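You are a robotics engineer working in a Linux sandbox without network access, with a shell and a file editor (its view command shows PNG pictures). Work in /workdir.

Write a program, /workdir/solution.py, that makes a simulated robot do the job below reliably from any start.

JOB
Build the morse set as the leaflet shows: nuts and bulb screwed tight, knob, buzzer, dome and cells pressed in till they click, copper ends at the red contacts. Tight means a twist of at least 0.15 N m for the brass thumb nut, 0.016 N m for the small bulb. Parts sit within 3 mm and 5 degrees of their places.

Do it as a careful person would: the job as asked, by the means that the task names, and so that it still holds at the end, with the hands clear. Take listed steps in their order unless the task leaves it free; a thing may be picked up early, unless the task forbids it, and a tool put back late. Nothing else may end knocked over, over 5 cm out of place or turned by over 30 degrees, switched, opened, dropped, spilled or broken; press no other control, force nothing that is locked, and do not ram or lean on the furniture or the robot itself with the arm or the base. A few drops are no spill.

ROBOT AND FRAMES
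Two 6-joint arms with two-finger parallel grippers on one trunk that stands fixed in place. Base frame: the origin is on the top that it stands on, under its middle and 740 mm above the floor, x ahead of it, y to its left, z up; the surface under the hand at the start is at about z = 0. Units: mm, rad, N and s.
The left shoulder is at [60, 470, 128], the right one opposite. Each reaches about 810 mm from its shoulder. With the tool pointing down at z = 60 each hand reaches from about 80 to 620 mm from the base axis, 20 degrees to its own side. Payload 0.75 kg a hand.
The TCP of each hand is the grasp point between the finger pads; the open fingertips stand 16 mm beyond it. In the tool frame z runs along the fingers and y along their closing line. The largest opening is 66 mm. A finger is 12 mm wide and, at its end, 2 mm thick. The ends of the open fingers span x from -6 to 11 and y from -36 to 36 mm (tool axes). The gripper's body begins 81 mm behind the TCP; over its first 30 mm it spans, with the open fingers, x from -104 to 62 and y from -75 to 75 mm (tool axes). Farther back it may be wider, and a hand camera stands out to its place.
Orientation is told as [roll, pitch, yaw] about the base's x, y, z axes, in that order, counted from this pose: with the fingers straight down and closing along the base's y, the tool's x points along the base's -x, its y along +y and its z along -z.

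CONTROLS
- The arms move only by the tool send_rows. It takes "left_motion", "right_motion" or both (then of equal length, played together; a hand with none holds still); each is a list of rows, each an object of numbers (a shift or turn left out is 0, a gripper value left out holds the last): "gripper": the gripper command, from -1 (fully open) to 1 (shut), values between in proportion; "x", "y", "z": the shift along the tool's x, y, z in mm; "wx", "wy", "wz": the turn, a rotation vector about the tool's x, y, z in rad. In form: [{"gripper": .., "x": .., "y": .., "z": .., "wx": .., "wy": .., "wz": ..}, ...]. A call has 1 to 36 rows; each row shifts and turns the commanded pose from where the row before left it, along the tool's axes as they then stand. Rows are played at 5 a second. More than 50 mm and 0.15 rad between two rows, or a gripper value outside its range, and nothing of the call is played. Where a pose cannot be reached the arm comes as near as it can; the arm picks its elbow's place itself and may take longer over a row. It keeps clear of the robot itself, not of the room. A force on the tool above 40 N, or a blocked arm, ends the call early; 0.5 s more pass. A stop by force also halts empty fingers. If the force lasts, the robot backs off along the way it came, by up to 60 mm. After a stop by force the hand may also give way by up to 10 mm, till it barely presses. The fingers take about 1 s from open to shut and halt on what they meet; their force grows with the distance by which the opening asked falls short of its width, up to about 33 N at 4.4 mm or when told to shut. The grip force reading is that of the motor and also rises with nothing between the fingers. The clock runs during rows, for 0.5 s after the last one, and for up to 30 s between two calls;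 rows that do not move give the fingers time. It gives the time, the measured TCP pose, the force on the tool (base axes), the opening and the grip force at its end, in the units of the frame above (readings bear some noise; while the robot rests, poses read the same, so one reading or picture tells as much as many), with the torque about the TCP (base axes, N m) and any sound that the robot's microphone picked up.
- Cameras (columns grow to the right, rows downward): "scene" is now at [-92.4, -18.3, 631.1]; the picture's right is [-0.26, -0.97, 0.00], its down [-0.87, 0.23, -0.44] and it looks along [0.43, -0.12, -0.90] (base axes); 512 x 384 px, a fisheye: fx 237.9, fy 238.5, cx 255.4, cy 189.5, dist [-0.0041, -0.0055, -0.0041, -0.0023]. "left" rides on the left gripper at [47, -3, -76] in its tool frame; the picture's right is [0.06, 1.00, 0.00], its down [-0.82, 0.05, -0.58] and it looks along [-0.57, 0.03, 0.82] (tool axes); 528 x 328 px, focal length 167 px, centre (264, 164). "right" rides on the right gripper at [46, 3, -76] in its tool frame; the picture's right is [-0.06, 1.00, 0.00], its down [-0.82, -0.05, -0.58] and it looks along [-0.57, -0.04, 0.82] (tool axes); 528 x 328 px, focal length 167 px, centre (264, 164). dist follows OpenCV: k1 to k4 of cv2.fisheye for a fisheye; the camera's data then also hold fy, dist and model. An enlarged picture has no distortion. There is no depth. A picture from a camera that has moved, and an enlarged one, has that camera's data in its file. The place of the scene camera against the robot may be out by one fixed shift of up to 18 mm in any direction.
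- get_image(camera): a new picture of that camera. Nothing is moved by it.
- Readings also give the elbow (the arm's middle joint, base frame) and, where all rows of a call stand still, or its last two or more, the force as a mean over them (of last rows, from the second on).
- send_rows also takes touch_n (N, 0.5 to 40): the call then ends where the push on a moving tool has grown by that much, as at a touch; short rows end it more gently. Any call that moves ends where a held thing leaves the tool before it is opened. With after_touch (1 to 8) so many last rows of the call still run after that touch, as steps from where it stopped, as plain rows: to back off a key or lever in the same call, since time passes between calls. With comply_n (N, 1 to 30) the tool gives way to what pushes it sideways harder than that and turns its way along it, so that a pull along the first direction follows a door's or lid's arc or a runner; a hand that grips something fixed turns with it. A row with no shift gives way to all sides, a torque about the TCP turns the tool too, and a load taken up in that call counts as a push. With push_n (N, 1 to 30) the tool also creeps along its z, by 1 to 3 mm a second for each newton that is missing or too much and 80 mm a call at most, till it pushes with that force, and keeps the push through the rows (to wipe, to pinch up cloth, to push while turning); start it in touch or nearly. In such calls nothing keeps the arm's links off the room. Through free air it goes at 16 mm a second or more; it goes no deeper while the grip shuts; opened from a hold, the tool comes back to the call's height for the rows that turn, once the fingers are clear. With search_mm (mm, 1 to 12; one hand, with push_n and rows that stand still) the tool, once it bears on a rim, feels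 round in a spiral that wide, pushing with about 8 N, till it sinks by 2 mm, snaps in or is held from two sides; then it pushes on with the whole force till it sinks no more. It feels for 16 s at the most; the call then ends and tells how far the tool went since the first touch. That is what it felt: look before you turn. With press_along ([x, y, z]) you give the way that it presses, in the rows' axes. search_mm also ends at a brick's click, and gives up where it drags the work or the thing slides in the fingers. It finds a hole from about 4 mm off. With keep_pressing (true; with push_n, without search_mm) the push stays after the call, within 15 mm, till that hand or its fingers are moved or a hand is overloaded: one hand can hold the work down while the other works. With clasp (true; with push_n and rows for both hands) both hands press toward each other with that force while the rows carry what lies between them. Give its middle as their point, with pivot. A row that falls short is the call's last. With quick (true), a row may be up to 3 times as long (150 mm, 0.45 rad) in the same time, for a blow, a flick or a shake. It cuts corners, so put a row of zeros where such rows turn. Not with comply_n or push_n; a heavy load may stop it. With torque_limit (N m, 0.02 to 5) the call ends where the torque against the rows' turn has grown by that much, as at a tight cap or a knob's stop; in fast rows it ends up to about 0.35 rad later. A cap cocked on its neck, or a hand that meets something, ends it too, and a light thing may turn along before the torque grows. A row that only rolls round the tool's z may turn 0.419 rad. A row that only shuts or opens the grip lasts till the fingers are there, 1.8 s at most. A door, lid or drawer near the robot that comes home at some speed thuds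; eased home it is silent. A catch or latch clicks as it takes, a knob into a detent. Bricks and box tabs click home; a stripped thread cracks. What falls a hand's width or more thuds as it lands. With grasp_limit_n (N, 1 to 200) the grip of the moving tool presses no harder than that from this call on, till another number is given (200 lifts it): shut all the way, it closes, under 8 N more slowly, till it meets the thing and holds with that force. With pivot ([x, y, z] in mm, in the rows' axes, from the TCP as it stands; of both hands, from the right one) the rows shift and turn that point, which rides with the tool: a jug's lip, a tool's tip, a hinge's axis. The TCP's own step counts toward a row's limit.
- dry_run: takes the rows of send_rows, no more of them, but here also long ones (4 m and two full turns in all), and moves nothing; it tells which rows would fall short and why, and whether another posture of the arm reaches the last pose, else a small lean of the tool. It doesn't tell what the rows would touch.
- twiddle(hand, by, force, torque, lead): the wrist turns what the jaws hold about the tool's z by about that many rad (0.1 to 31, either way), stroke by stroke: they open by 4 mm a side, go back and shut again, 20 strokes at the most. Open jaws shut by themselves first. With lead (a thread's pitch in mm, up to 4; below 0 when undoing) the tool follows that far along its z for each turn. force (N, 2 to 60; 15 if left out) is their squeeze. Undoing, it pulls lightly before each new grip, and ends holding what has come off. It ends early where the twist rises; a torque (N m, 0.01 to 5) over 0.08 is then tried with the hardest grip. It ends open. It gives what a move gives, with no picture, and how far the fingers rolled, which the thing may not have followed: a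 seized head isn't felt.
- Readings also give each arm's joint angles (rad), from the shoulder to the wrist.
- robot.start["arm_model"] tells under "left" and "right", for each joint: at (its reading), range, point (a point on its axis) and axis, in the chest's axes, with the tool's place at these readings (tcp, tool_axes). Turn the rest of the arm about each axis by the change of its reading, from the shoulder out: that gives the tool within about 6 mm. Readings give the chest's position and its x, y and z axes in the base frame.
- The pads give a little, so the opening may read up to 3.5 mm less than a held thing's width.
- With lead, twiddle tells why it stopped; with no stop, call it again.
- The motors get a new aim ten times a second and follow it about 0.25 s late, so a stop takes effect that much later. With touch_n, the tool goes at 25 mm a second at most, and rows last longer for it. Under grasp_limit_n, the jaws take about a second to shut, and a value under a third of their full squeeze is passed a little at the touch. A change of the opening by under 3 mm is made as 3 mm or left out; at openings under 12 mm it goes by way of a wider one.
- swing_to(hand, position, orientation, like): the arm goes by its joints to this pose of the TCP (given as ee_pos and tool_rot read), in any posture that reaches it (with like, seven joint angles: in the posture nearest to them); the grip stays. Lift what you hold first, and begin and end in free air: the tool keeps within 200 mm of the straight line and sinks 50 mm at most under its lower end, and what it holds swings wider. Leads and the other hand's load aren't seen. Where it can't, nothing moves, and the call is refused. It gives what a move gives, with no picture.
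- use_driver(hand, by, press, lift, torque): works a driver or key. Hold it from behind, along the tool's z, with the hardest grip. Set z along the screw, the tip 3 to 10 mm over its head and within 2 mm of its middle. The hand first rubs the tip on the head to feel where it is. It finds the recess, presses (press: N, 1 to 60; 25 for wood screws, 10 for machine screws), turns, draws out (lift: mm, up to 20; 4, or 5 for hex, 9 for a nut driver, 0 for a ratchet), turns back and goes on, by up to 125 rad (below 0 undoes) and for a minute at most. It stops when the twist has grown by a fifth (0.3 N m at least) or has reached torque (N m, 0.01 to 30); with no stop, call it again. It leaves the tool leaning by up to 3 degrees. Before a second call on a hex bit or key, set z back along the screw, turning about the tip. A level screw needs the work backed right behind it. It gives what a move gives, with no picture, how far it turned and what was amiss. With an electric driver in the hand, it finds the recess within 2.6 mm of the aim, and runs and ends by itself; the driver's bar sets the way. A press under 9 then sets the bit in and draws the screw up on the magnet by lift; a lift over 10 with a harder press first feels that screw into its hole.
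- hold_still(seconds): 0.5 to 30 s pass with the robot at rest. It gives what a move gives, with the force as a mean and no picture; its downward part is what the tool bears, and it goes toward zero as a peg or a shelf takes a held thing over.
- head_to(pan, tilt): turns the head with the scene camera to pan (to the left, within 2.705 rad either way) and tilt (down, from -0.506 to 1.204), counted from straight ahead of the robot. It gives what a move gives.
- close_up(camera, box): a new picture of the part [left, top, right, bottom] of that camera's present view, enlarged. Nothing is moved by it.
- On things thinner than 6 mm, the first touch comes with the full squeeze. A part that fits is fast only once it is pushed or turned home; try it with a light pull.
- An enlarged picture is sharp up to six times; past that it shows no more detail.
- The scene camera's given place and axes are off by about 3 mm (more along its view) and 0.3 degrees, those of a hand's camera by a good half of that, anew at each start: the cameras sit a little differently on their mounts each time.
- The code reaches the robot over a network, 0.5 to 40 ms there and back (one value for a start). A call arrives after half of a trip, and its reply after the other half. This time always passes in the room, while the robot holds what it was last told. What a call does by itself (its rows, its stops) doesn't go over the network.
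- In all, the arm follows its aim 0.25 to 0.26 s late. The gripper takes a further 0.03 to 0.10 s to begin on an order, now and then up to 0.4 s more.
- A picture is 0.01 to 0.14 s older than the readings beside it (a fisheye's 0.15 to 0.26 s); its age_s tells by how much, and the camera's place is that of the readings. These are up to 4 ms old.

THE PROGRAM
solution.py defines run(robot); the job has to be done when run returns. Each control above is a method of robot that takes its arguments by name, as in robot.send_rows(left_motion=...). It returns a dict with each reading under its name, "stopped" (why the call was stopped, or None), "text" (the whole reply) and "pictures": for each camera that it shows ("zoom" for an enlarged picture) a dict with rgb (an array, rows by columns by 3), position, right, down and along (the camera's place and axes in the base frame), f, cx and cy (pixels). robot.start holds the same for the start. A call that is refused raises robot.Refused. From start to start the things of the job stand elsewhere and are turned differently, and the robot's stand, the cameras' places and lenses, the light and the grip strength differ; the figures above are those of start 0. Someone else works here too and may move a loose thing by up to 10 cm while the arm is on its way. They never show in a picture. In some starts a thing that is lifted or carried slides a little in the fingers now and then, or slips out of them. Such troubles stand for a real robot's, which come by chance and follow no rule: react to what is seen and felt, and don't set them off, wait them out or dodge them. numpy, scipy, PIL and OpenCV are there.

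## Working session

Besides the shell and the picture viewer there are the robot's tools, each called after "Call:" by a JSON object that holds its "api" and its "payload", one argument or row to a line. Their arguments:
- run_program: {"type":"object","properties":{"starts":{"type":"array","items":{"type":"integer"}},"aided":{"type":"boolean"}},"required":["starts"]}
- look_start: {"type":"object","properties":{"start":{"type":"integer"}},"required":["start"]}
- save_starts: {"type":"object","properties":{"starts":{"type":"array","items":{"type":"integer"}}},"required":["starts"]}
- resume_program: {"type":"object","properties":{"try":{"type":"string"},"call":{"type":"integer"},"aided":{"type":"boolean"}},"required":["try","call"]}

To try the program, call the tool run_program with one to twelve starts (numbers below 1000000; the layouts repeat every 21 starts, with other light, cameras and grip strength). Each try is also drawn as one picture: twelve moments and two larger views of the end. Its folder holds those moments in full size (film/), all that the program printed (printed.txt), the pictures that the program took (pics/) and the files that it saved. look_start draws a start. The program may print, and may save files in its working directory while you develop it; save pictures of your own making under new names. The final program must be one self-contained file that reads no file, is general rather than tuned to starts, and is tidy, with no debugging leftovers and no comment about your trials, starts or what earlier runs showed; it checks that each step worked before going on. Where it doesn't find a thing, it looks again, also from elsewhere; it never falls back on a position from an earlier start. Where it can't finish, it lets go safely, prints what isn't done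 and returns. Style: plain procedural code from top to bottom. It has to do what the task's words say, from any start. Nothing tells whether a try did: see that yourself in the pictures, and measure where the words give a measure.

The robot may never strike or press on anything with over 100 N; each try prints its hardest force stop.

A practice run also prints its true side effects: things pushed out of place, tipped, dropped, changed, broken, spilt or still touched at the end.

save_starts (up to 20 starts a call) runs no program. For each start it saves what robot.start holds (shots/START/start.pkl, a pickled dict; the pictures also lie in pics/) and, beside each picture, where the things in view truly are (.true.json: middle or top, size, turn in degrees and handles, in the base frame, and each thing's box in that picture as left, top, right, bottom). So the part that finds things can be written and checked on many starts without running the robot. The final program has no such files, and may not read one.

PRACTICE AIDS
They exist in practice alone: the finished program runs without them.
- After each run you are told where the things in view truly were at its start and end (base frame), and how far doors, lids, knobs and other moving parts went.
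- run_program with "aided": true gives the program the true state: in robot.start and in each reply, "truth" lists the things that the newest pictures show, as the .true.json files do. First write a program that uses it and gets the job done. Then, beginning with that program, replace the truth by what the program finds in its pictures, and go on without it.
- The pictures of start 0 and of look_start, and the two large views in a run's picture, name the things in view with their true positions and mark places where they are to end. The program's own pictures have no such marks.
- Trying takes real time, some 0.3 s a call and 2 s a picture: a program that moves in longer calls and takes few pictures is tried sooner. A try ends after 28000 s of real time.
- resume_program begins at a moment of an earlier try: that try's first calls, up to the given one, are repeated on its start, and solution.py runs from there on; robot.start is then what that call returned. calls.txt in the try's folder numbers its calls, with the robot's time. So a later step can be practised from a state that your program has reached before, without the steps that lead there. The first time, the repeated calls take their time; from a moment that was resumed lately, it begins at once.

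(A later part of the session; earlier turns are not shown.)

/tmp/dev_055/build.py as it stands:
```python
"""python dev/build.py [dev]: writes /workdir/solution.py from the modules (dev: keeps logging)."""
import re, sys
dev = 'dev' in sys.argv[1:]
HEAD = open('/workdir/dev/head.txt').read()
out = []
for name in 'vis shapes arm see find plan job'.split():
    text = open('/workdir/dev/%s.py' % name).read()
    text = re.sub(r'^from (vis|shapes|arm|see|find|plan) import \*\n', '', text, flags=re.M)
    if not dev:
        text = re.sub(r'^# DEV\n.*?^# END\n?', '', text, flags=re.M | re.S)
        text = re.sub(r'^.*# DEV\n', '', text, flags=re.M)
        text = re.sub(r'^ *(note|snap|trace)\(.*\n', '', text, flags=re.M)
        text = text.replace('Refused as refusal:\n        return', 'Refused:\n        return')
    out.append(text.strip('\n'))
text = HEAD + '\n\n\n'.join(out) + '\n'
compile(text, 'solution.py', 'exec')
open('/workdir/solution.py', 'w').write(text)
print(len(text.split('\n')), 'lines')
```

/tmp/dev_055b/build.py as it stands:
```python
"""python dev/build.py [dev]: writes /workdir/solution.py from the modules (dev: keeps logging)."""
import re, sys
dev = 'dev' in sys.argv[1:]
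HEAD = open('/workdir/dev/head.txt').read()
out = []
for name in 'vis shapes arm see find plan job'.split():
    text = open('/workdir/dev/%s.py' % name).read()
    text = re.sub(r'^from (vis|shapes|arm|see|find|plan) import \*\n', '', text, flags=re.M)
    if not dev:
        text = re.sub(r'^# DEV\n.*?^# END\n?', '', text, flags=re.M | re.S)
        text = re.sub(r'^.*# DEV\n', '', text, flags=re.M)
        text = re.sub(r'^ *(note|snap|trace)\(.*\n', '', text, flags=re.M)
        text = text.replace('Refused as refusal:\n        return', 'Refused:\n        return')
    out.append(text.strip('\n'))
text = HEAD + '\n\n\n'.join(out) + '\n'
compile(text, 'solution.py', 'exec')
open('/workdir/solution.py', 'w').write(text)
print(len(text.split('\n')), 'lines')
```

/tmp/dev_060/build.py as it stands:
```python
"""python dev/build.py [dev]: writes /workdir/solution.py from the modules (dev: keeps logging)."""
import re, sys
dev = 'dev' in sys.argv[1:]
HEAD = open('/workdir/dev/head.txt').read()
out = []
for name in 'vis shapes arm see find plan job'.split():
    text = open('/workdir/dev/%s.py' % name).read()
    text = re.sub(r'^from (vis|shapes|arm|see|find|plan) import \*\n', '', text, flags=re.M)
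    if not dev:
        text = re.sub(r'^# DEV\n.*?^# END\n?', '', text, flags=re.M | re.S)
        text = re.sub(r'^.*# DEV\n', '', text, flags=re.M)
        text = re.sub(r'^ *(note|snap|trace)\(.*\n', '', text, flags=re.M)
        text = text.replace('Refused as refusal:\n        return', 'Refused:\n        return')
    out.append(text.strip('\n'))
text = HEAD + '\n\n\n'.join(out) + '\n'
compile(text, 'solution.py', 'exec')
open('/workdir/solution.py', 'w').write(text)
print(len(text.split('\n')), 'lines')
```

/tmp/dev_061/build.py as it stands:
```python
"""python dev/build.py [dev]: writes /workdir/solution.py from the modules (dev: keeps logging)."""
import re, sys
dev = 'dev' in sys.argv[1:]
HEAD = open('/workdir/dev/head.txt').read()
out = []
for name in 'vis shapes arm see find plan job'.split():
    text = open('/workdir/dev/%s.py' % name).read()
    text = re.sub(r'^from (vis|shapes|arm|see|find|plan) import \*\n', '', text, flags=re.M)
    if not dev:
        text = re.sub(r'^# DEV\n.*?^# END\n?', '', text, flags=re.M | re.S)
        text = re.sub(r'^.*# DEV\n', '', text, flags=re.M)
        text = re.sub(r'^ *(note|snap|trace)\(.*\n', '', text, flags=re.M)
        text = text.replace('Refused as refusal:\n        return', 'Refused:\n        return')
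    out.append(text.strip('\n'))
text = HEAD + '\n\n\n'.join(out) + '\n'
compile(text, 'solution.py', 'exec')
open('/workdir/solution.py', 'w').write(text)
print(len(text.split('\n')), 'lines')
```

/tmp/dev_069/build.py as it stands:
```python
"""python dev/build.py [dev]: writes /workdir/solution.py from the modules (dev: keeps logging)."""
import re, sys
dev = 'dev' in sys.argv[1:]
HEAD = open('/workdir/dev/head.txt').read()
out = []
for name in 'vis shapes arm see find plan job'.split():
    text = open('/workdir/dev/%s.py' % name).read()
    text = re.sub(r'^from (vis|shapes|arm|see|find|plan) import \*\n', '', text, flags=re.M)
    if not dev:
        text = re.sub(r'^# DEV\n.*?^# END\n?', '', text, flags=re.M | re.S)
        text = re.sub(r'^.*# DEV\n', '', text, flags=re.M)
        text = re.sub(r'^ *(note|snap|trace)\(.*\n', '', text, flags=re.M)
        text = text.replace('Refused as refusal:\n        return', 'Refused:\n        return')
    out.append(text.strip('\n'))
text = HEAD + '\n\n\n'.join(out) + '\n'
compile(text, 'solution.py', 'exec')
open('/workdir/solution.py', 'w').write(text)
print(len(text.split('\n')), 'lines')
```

View /workdir/runs/073_start64/film.png

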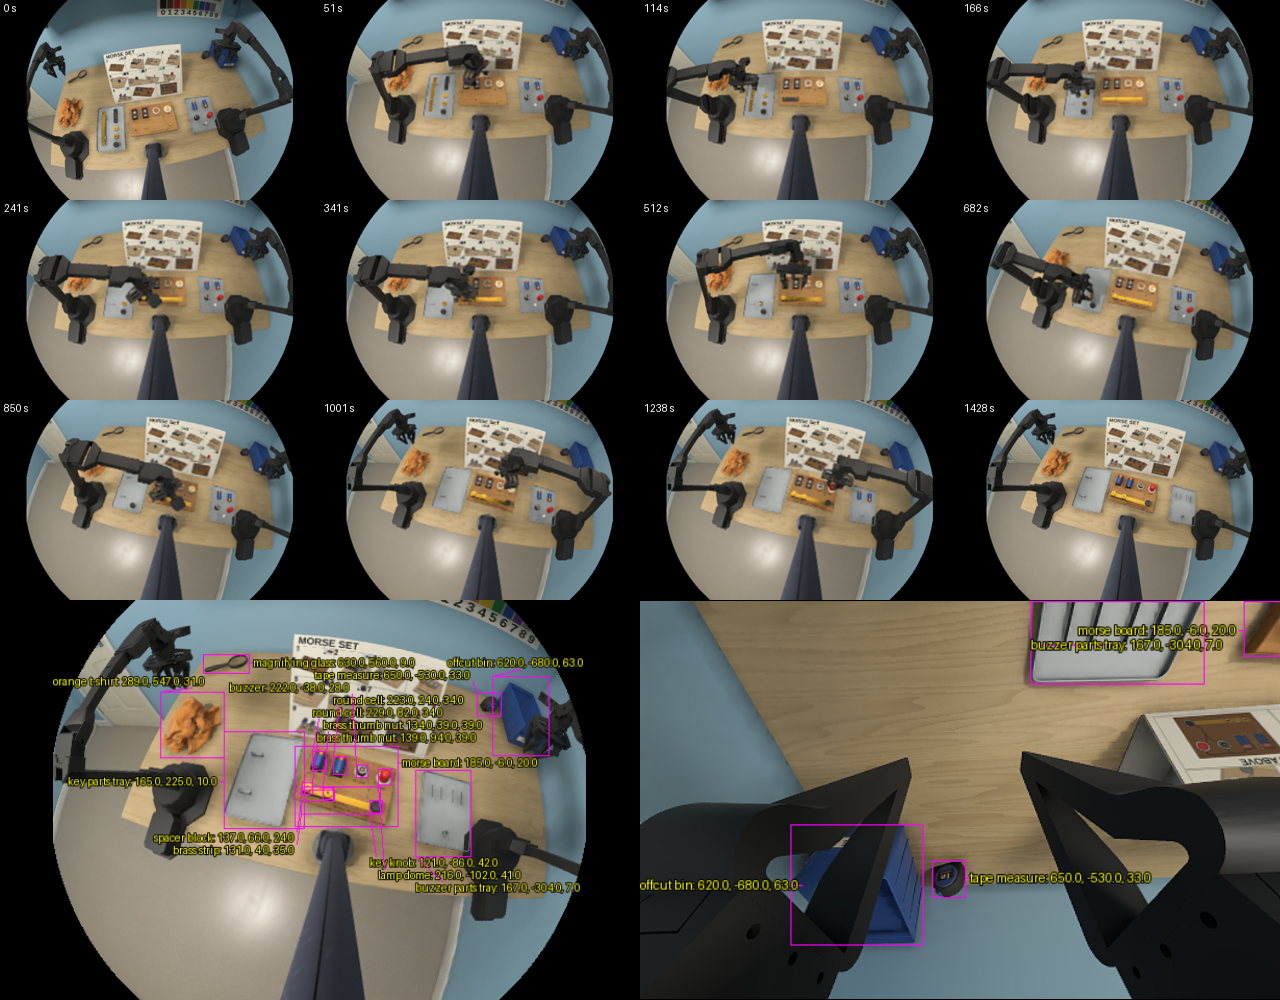

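```bash
cd /workdir; cp -r dev /tmp/dev_073; python dev/build.py; python tmp/lint.py v; grep -n "note(\|snap(\|trace(\|pickle\|open(\|DEV" solution.py; sed -n 1,330p solution.py
```

```text
1941 lines
long 0 max 120
undefined move {'opening'}
no doc: ['inverse', 'apply', 'unit', 'camera_pose', 'box', 'disc', 'wire', 'corners_of', 'middle_of', 'eye_of', 'depth_in', 'project', 'rays_at', 'tray_shape', 'read_pose', 'raised', 'take_reading', 'as_row', 'jaws', 'move', 'set_fingers', 'camera_at', 'board_pose', 'heading', 'turned', 'yaw_of', 'forget', 'check_grip', 'let_go', 'run']
[]
"""Builds the morse set in the leaflet's order.

The head's camera finds the board and the parts; the hands' cameras measure them closely by fitting edge models.
Every part is picked up, sighted over its seat, lowered, pressed or screwed home, and checked."""
import cv2
import numpy as np
from scipy.optimize import linprog
from scipy.spatial import ConvexHull
from scipy.spatial.transform import Rotation

# ---------------------------------------------------------------- poses


def pose(position=(0, 0, 0), rotation=None):
    """A 4 x 4 pose; the rotation is a matrix or a rotation vector."""
    T = np.eye(4)
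    T[:3, 3] = position
    if rotation is not None:
        T[:3, :3] = rotation if np.ndim(rotation) == 2 else Rotation.from_rotvec(rotation).as_matrix()
    return T


def inverse(T):
    return pose(-T[:3, :3].T @ T[:3, 3], T[:3, :3].T)


def apply(T, points):
    return np.asarray(points, float) @ T[:3, :3].T + T[:3, 3]


def nudged(T, step):
    """The pose after a shift and a turn (six numbers) along its own axes."""
    return T @ pose(step[:3], step[3:])


def gap(A, B):
    """The step that takes pose A to pose B."""
    D = inverse(A) @ B
    return np.r_[D[:3, 3], Rotation.from_matrix(D[:3, :3]).as_rotvec()]


def carried(T):
    """Turns a small step of one frame into the step of a frame that is fixed to it at T."""
    back = T[:3, :3].T
    return np.block([[back, back @ np.cross(np.eye(3), T[:3, 3]).T], [np.zeros((3, 3)), back]])


def unit(v):
    v = np.asarray(v, float)
    return v / np.maximum(np.linalg.norm(v, axis=-1, keepdims=True), 1e-12)


def camera_pose(picture):
    axes = np.column_stack([picture['right'], picture['down'], picture['along']])
    return pose(picture['position'], Rotation.from_matrix(axes).as_matrix())


# ---------------------------------------------------------------- shapes made of convex solids

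COLOURS = {'wood': (178, 127, 72), 'table': (168, 148, 108), 'grey': (152, 154, 153), 'brass': (180, 136, 36),
           'dark': (55, 54, 52), 'black': (15, 15, 15), 'white': (220, 214, 202), 'red': (168, 35, 31),
           'green': (55, 95, 52), 'blue': (44, 70, 126), 'copper': (160, 94, 54), 'glass': (210, 204, 186),
           'any': (0, 0, 0)}
MATERIALS = list(COLOURS)
PALETTE = np.array(list(COLOURS.values()), float)
ANY, BRASS, DARK, BLACK, GLASS, WHITE = map(MATERIALS.index, ('any', 'brass', 'dark', 'black', 'glass', 'white'))


def solid(material, corners, trust=1.0, creases=False):
    """A convex solid with its faces and with points all along its edges. A shape is a list of solids.

    trust weighs its edges in a fit; with creases, its sharp edges count even where they are not on its outline."""
    corners = np.asarray(corners, float)
    hull = ConvexHull(corners)
    planes = hull.equations
    pairs = [(a, b) for a in range(len(planes)) for b in hull.neighbors[a]
             if a < b and planes[a, :3] @ planes[b, :3] < 1 - 1e-7]
    ends = np.array([sorted(set(hull.simplices[a]) & set(hull.simplices[b])) for a, b in pairs])
    order = np.lexsort(ends.T)
    ends, pairs = ends[order], np.array(pairs)[order]
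    start, span = corners[ends[:, 0]], corners[ends[:, 1]] - corners[ends[:, 0]]
    count = np.ceil(np.linalg.norm(span, axis=1) / 0.937).astype(int)
    edge = np.repeat(np.arange(len(ends)), count)
    part = np.concatenate([(np.arange(n) + 0.5) / n for n in count])
    normals = planes[pairs[edge]][:, :, :3]
    middle = (corners.min(0) + corners.max(0)) / 2
    return {'material': MATERIALS.index(material), 'trust': trust, 'planes': np.unique(planes.round(6), axis=0),
            'middle': middle, 'radius': np.linalg.norm(corners - middle, axis=1).max(), 'corners': corners,
            'points': start[edge] + part[:, None] * span[edge], 'tangents': unit(span)[edge], 'normals': normals,
            'sharp': creases & ((normals[:, 0] * normals[:, 1]).sum(1) < 0.75)}


def box(material, xs, ys, zs, **options):
    return solid(material, [(x, y, z) for x in xs for y in ys for z in zs], **options)


def lathe(material, profile, at=(0, 0), sides=40, **options):
    """A turned solid about an upright axis; the profile lists (radius, height)."""
    turn = np.arange(sides) * 2 * np.pi / sides
    grow = 2 / (1 + np.cos(np.pi / sides))
    return solid(material, [(at[0] + grow * r * np.cos(a), at[1] + grow * r * np.sin(a), z)
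                            for r, z in profile for a in turn], **options)


def disc(material, radius, z, at=(0, 0), **options):
    return lathe(material, [(radius, z - 0.02), (radius, z + 0.02)], at, **options)


def wire(material, path, z, radius):
    solids = []
    for a, b in zip(path, path[1:]):
        side = unit([a[1] - b[1], b[0] - a[0], 0])
        ring = [radius * (np.cos(t) * side + (0, 0, np.sin(t))) for t in np.arange(8) * np.pi / 4]
        solids.append(solid(material, [np.r_[end, z] + r for end in (a, b) for r in ring]))
    return solids


def placed(shape, T, trust):
    """The shape at this pose, as a piece of a larger shape."""
    return [solid(MATERIALS[s['material']], apply(T, s['corners']), trust * s['trust'], s['sharp'].any())
            for s in shape]


def corners_of(shape, T):
    return apply(T, np.concatenate([s['corners'] for s in shape]))


def middle_of(shape, T):
    corners = corners_of(shape, np.eye(4))
    return apply(T, (corners.min(0) + corners.max(0)) / 2)


def cast_rays(bodies, camera, rays):
    """For rays from a camera, in its axes: depth, material and solid of the first hit among (shape, pose) pairs."""
    depth = np.full(len(rays), np.inf)
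    material = np.full(len(rays), ANY)
    owner = np.full(len(rays), -1)
    for shape, T in bodies:
        local = inverse(T) @ camera
        eye, way = local[:3, 3], rays @ local[:3, :3].T
        direction = unit(way)
        for s in shape:
            to = s['middle'] - eye
            near = np.flatnonzero(to @ to - (direction @ to) ** 2 < s['radius'] ** 2)
            if not len(near):
                continue
            slope = way[near] @ s['planes'][:, :3].T
            slope[np.abs(slope) < 1e-12] = 1e-12
            t = -(s['planes'][:, :3] @ eye + s['planes'][:, 3]) / slope
            enter, leave = np.where(slope < 0, t, 0).max(1), np.where(slope > 0, t, np.inf).min(1)
            hit = (enter < leave) & (enter < depth[near])
            depth[near[hit]], material[near[hit]], owner[near[hit]] = enter[hit], s['material'], id(s)
    return depth, material, owner


# ---------------------------------------------------------------- fitting a shape to pictures


def eye_of(picture):
    return picture['pose'][:3, 3]


def depth_in(picture, points):
    return (points - eye_of(picture)) @ picture['pose'][:3, 2]


def project(picture, points):
    seen = apply(inverse(picture['pose']), points)
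    return picture['f'] * seen[..., :2] / np.maximum(seen[..., 2:], 1e-6) + (picture['cx'], picture['cy'])


def rays_at(picture, pixels):
    flat = (np.asarray(pixels, float) - (picture['cx'], picture['cy'])) / picture['f']
    return np.concatenate([flat, np.ones_like(flat[..., :1])], -1)


def colours_at(picture, pixels):
    """The colours at these pixels, as they would be in plain light."""
    if 'smooth' not in picture:
        picture['smooth'] = cv2.GaussianBlur(picture['rgb'].astype(np.float32), (0, 0), 0.6)
    colours = cv2.remap(picture['smooth'], (pixels - 0.5).astype(np.float32), None, cv2.INTER_LINEAR,
                        borderMode=cv2.BORDER_REPLICATE)
    return colours / np.float32(picture['light']) if 'light' in picture else colours


def contrast(a, b):
    """The step from colour a to colour b, as brightness and two hues, whatever the light."""
    return (b - a) / (a + b + 30) @ np.array([[0.33, 1, -0.5], [0.34, 0, 1], [0.33, -1, -0.5]], np.float32)


def outline(picture, shape, T, others=(), spacing=4.0):
    """Points on the shape's edges that this picture should show, with the colour step across each."""
    eye = apply(inverse(T), eye_of(picture))
    chosen = []
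    for number, s in enumerate(shape):
        if s['trust'] > 0:
            facing = np.einsum('nij,nj->ni', s['normals'], eye - s['points']) > 0
            keep = np.flatnonzero((facing[:, 0] != facing[:, 1]) | (s['sharp'] & facing[:, 0]))
            labels = np.tile((number, s['trust']), (len(keep), 1))
            chosen.append(np.column_stack([s['points'][keep], s['tangents'][keep], labels]))
    chosen = np.concatenate(chosen)
    points = apply(T, chosen[:, :3])
    pixels, far = project(picture, points), depth_in(picture, points)
    along = project(picture, points + 0.1 * chosen[:, 3:6] @ T[:3, :3].T) - pixels
    size = picture['rgb'].shape[1::-1]
    keep = np.flatnonzero((far > 15) & (pixels > 4).all(1) & (pixels < np.subtract(size, 4)).all(1)
                          & (np.linalg.norm(along, axis=1) > 0.02 * picture['f'] / np.abs(far)))
    across = unit(along)[:, ::-1] * (1, -1)
    cells = np.column_stack([pixels // spacing, chosen[:, 6], chosen[:, 2] // 1.5])[keep]
    keep = keep[np.unique(cells, axis=0, return_index=True)[1]]
    chosen, far, pixels, across = chosen[keep], far[keep], pixels[keep], across[keep]
    reach = np.maximum(1.0, 0.25 * picture['f'] / far)[:, None] * across
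    rays = rays_at(picture, np.concatenate([pixels - reach, pixels + reach, pixels]))
    depth, material, owner = (v.reshape(3, -1) for v in cast_rays([(shape, T), *others], picture['pose'], rays))
    own = owner[:2] == np.array([id(s) for s in shape])[chosen[:, 6].astype(int)]
    alike = material[0] == material[1]
    keep = own.any(0) & (depth[2] > far - 1.0) & (own.all(0) | ~alike)
    step = contrast(PALETTE[material[0]], PALETTE[material[1]])
    step[(material[:2] == BRASS).any(0), 0] *= 0.4
    step[alike | np.isin(material[:2], (ANY, GLASS)).any(0)] = 0
    return {'points': chosen[keep, :3], 'pixels': pixels[keep], 'across': across[keep], 'step': unit(step[keep]),
            'trust': chosen[keep, 7] * np.where(alike[keep], 0.5, 1), 'depth': far[keep]}


def edge_strength(change, step):
    """How much of a change of colour goes the expected way; all of it where no way is expected."""
    expected = step.any(-1)
    return np.where(expected, (change * step).sum(-1), np.linalg.norm(change, axis=-1))


def find_edges(picture, marks, reach):
    """For each outline point: how far across the picture's edge lies (pixels), and how clear it is."""
    offsets = np.arange(-np.ceil(reach) - 3, np.ceil(reach) + 3.1, 0.5)
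    line = marks['pixels'][:, None] + offsets[:, None] * marks['across'][:, None]
    side = marks['across'][:, None, ::-1] * (1, -1)
    profile = sum(colours_at(picture, line + k * side) for k in (-1, 0, 1)) / 3
    before, after = profile[:, :-4], profile[:, 4:]
    strength = edge_strength(contrast(before, after), marks['step'][:, None])
    steep = strength * (before + after + 30).mean(-1)
    offsets = offsets[2:-2]
    peak = (steep[:, 1:-1] >= steep[:, :-2]) & (steep[:, 1:-1] > steep[:, 2:])
    merit = peak * np.tanh(strength[:, 1:-1] / 0.25) * np.exp(-0.7 * (offsets[1:-1] / reach) ** 2)
    best, row = merit.argmax(1) + 1, np.arange(len(merit))
    low, mid, high = (steep[row, best + k] for k in (-1, 0, 1))
    shift = offsets[best] + 0.25 * np.clip((high - low) / np.maximum(2 * mid - low - high, 1e-6), -1, 1)
    return shift, np.clip((strength[row, best] - 0.025) / 0.08, 0, 1) * (merit.max(1) > 0)


def edge_slopes(picture, marks, T):
    """How each outline point moves across its edge for each of the six steps of the pose."""
    in_camera = inverse(picture['pose']) @ T
    seen = apply(in_camera, marks['points'])
    lean = -(marks['across'] * seen[:, :2]).sum(1) / seen[:, 2]
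    pull = (np.column_stack([marks['across'], lean]) * picture['f'] / seen[:, 2:]) @ in_camera[:3, :3]
    return np.column_stack([pull, np.cross(marks['points'], pull)])


def fit_shape(pictures, shape, guess, spread, others=(), reaches=(4, 2, 1, 0.6, 0.6), start=None):
    """Fits a shape's pose to pictures; those from different places cannot agree quite so closely.

    spread is the covariance of the guess; reaches are the search widths in mm.
    Gives the pose, the share of its outline that was found, and the fit's information matrix."""
    T = guess if start is None else start
    prior = np.linalg.inv(spread)
    slack = 0.12 + 0.003 * np.linalg.norm(eye_of(pictures[0]) - eye_of(pictures[-1]))
    share, information = 0.0, np.zeros((6, 6))
    for reach in reaches:
        slopes, shifts, weights, noise, width, trust = [], [], [], [], [], []
        for picture in pictures:
            marks = outline(picture, shape, T, others)
            if len(marks['points']):
                scale = picture['f'] / marks['depth']
                pixels = max(1.5, reach * np.median(scale))
                shift, clear = find_edges(picture, marks, pixels)
                slopes.append(edge_slopes(picture, marks, T))
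                shifts.append(shift)
                weights.append(clear * marks['trust'])
                trust.append(marks['trust'])
                noise.append(np.hypot(0.45, slack * scale))
                width.append(np.full(len(shift), pixels))
        if not slopes:
            return T, 0.0, information
        J, shift, weight, noise, width, trust = map(np.concatenate, (slopes, shifts, weights, noise, width, trust))
        step, offset = np.zeros(6), gap(guess, T)
        for soften in (1.0, 0.7, 0.5, 0.35, 0.25, 0.2):
            scale = np.maximum(noise, soften * width)
            w = weight / (1 + ((shift - J @ step) / scale) ** 2) ** 2 / (2 * np.maximum(noise, 0.1 * width)) ** 2
            information = J.T @ (w[:, None] * J)
            step = np.linalg.solve(information + prior, J.T @ (w * shift) - prior @ offset)
        share = ((weight > 0.3 * trust) * trust * (np.abs(shift - J @ step) < 2.2 * noise)).sum() / trust.sum()
        T = nudged(T, step)
    return T, share, information


def slide_shape(picture, shape, T, reach, others=(), stride=1.5):
    """The pose after the shift across the view, of up to reach pixels, that fits best; and its score."""
    marks = outline(picture, shape, T, others)
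    if len(marks['points']) < 8:
        return T, 0.0
    some = np.linspace(0, len(marks['points']) - 1, min(250, len(marks['points']))).astype(int)
    grid = np.arange(-reach, reach + 0.1, stride)
    shifts = np.stack(np.meshgrid(grid, grid), -1).reshape(-1, 2)
    at, across = marks['pixels'][some, None] + shifts, 1.3 * stride * marks['across'][some, None]
    change = contrast(colours_at(picture, at - across), colours_at(picture, at + across))
    score = marks['trust'][some] @ np.tanh(edge_strength(change, marks['step'][some, None]) / 0.2)
    middle = marks['pixels'][some].mean(0)
    turn = np.cross(unit(rays_at(picture, middle)), unit(rays_at(picture, middle + shifts[score.argmax()])))
    swing = picture['pose'] @ pose(rotation=turn) @ inverse(picture['pose'])
    return swing @ T, score.max() / marks['trust'][some].sum()


# ---------------------------------------------------------------- the kit (mm; the board's x runs right, y ahead)

BOARD_TOP, TRAY_FLOOR, STRIP_REST = 18.0, 4.0, 16.0
STUDS = [(-95, -55), (-40, -55)]
POST, RING, SOCKET = (85, -55), (28, 40), (92, 40)
HOLDERS = [(-92, 35), (-34, 35)]


def board_shape():
    """The bare board with its post, buzzer ring, lamp socket, studs, cell holders and wires."""
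    top = BOARD_TOP
    shape = [box('wood', (-124.2, 124.2), (-84.15, 84.15), (0, top - 0.5), trust=0.3),
             box('wood', (-123.2, 123.2), (-83.2, 83.2), (1, top), trust=0),
             lathe('brass', [(4.86, top), (4.86, 26.8), (4.06, 27.6)], POST, 20),
             lathe('white', [(18.9, top), (18.9, 24.05)], RING), disc('any', 15.32, 24.05, RING),
             lathe('white', [(19.87, top), (19.87, 21.8)], SOCKET),
             lathe('brass', [(11.55, 21.8), (11.55, 30.3)], SOCKET, creases=True), disc('any', 5.08, 30.3, SOCKET)]
    shape += [lathe('brass', [(2.87, top), (2.87, 36.85), (2.07, 37.65)], stud, 20) for stud in STUDS]
    for x, y in HOLDERS:
```

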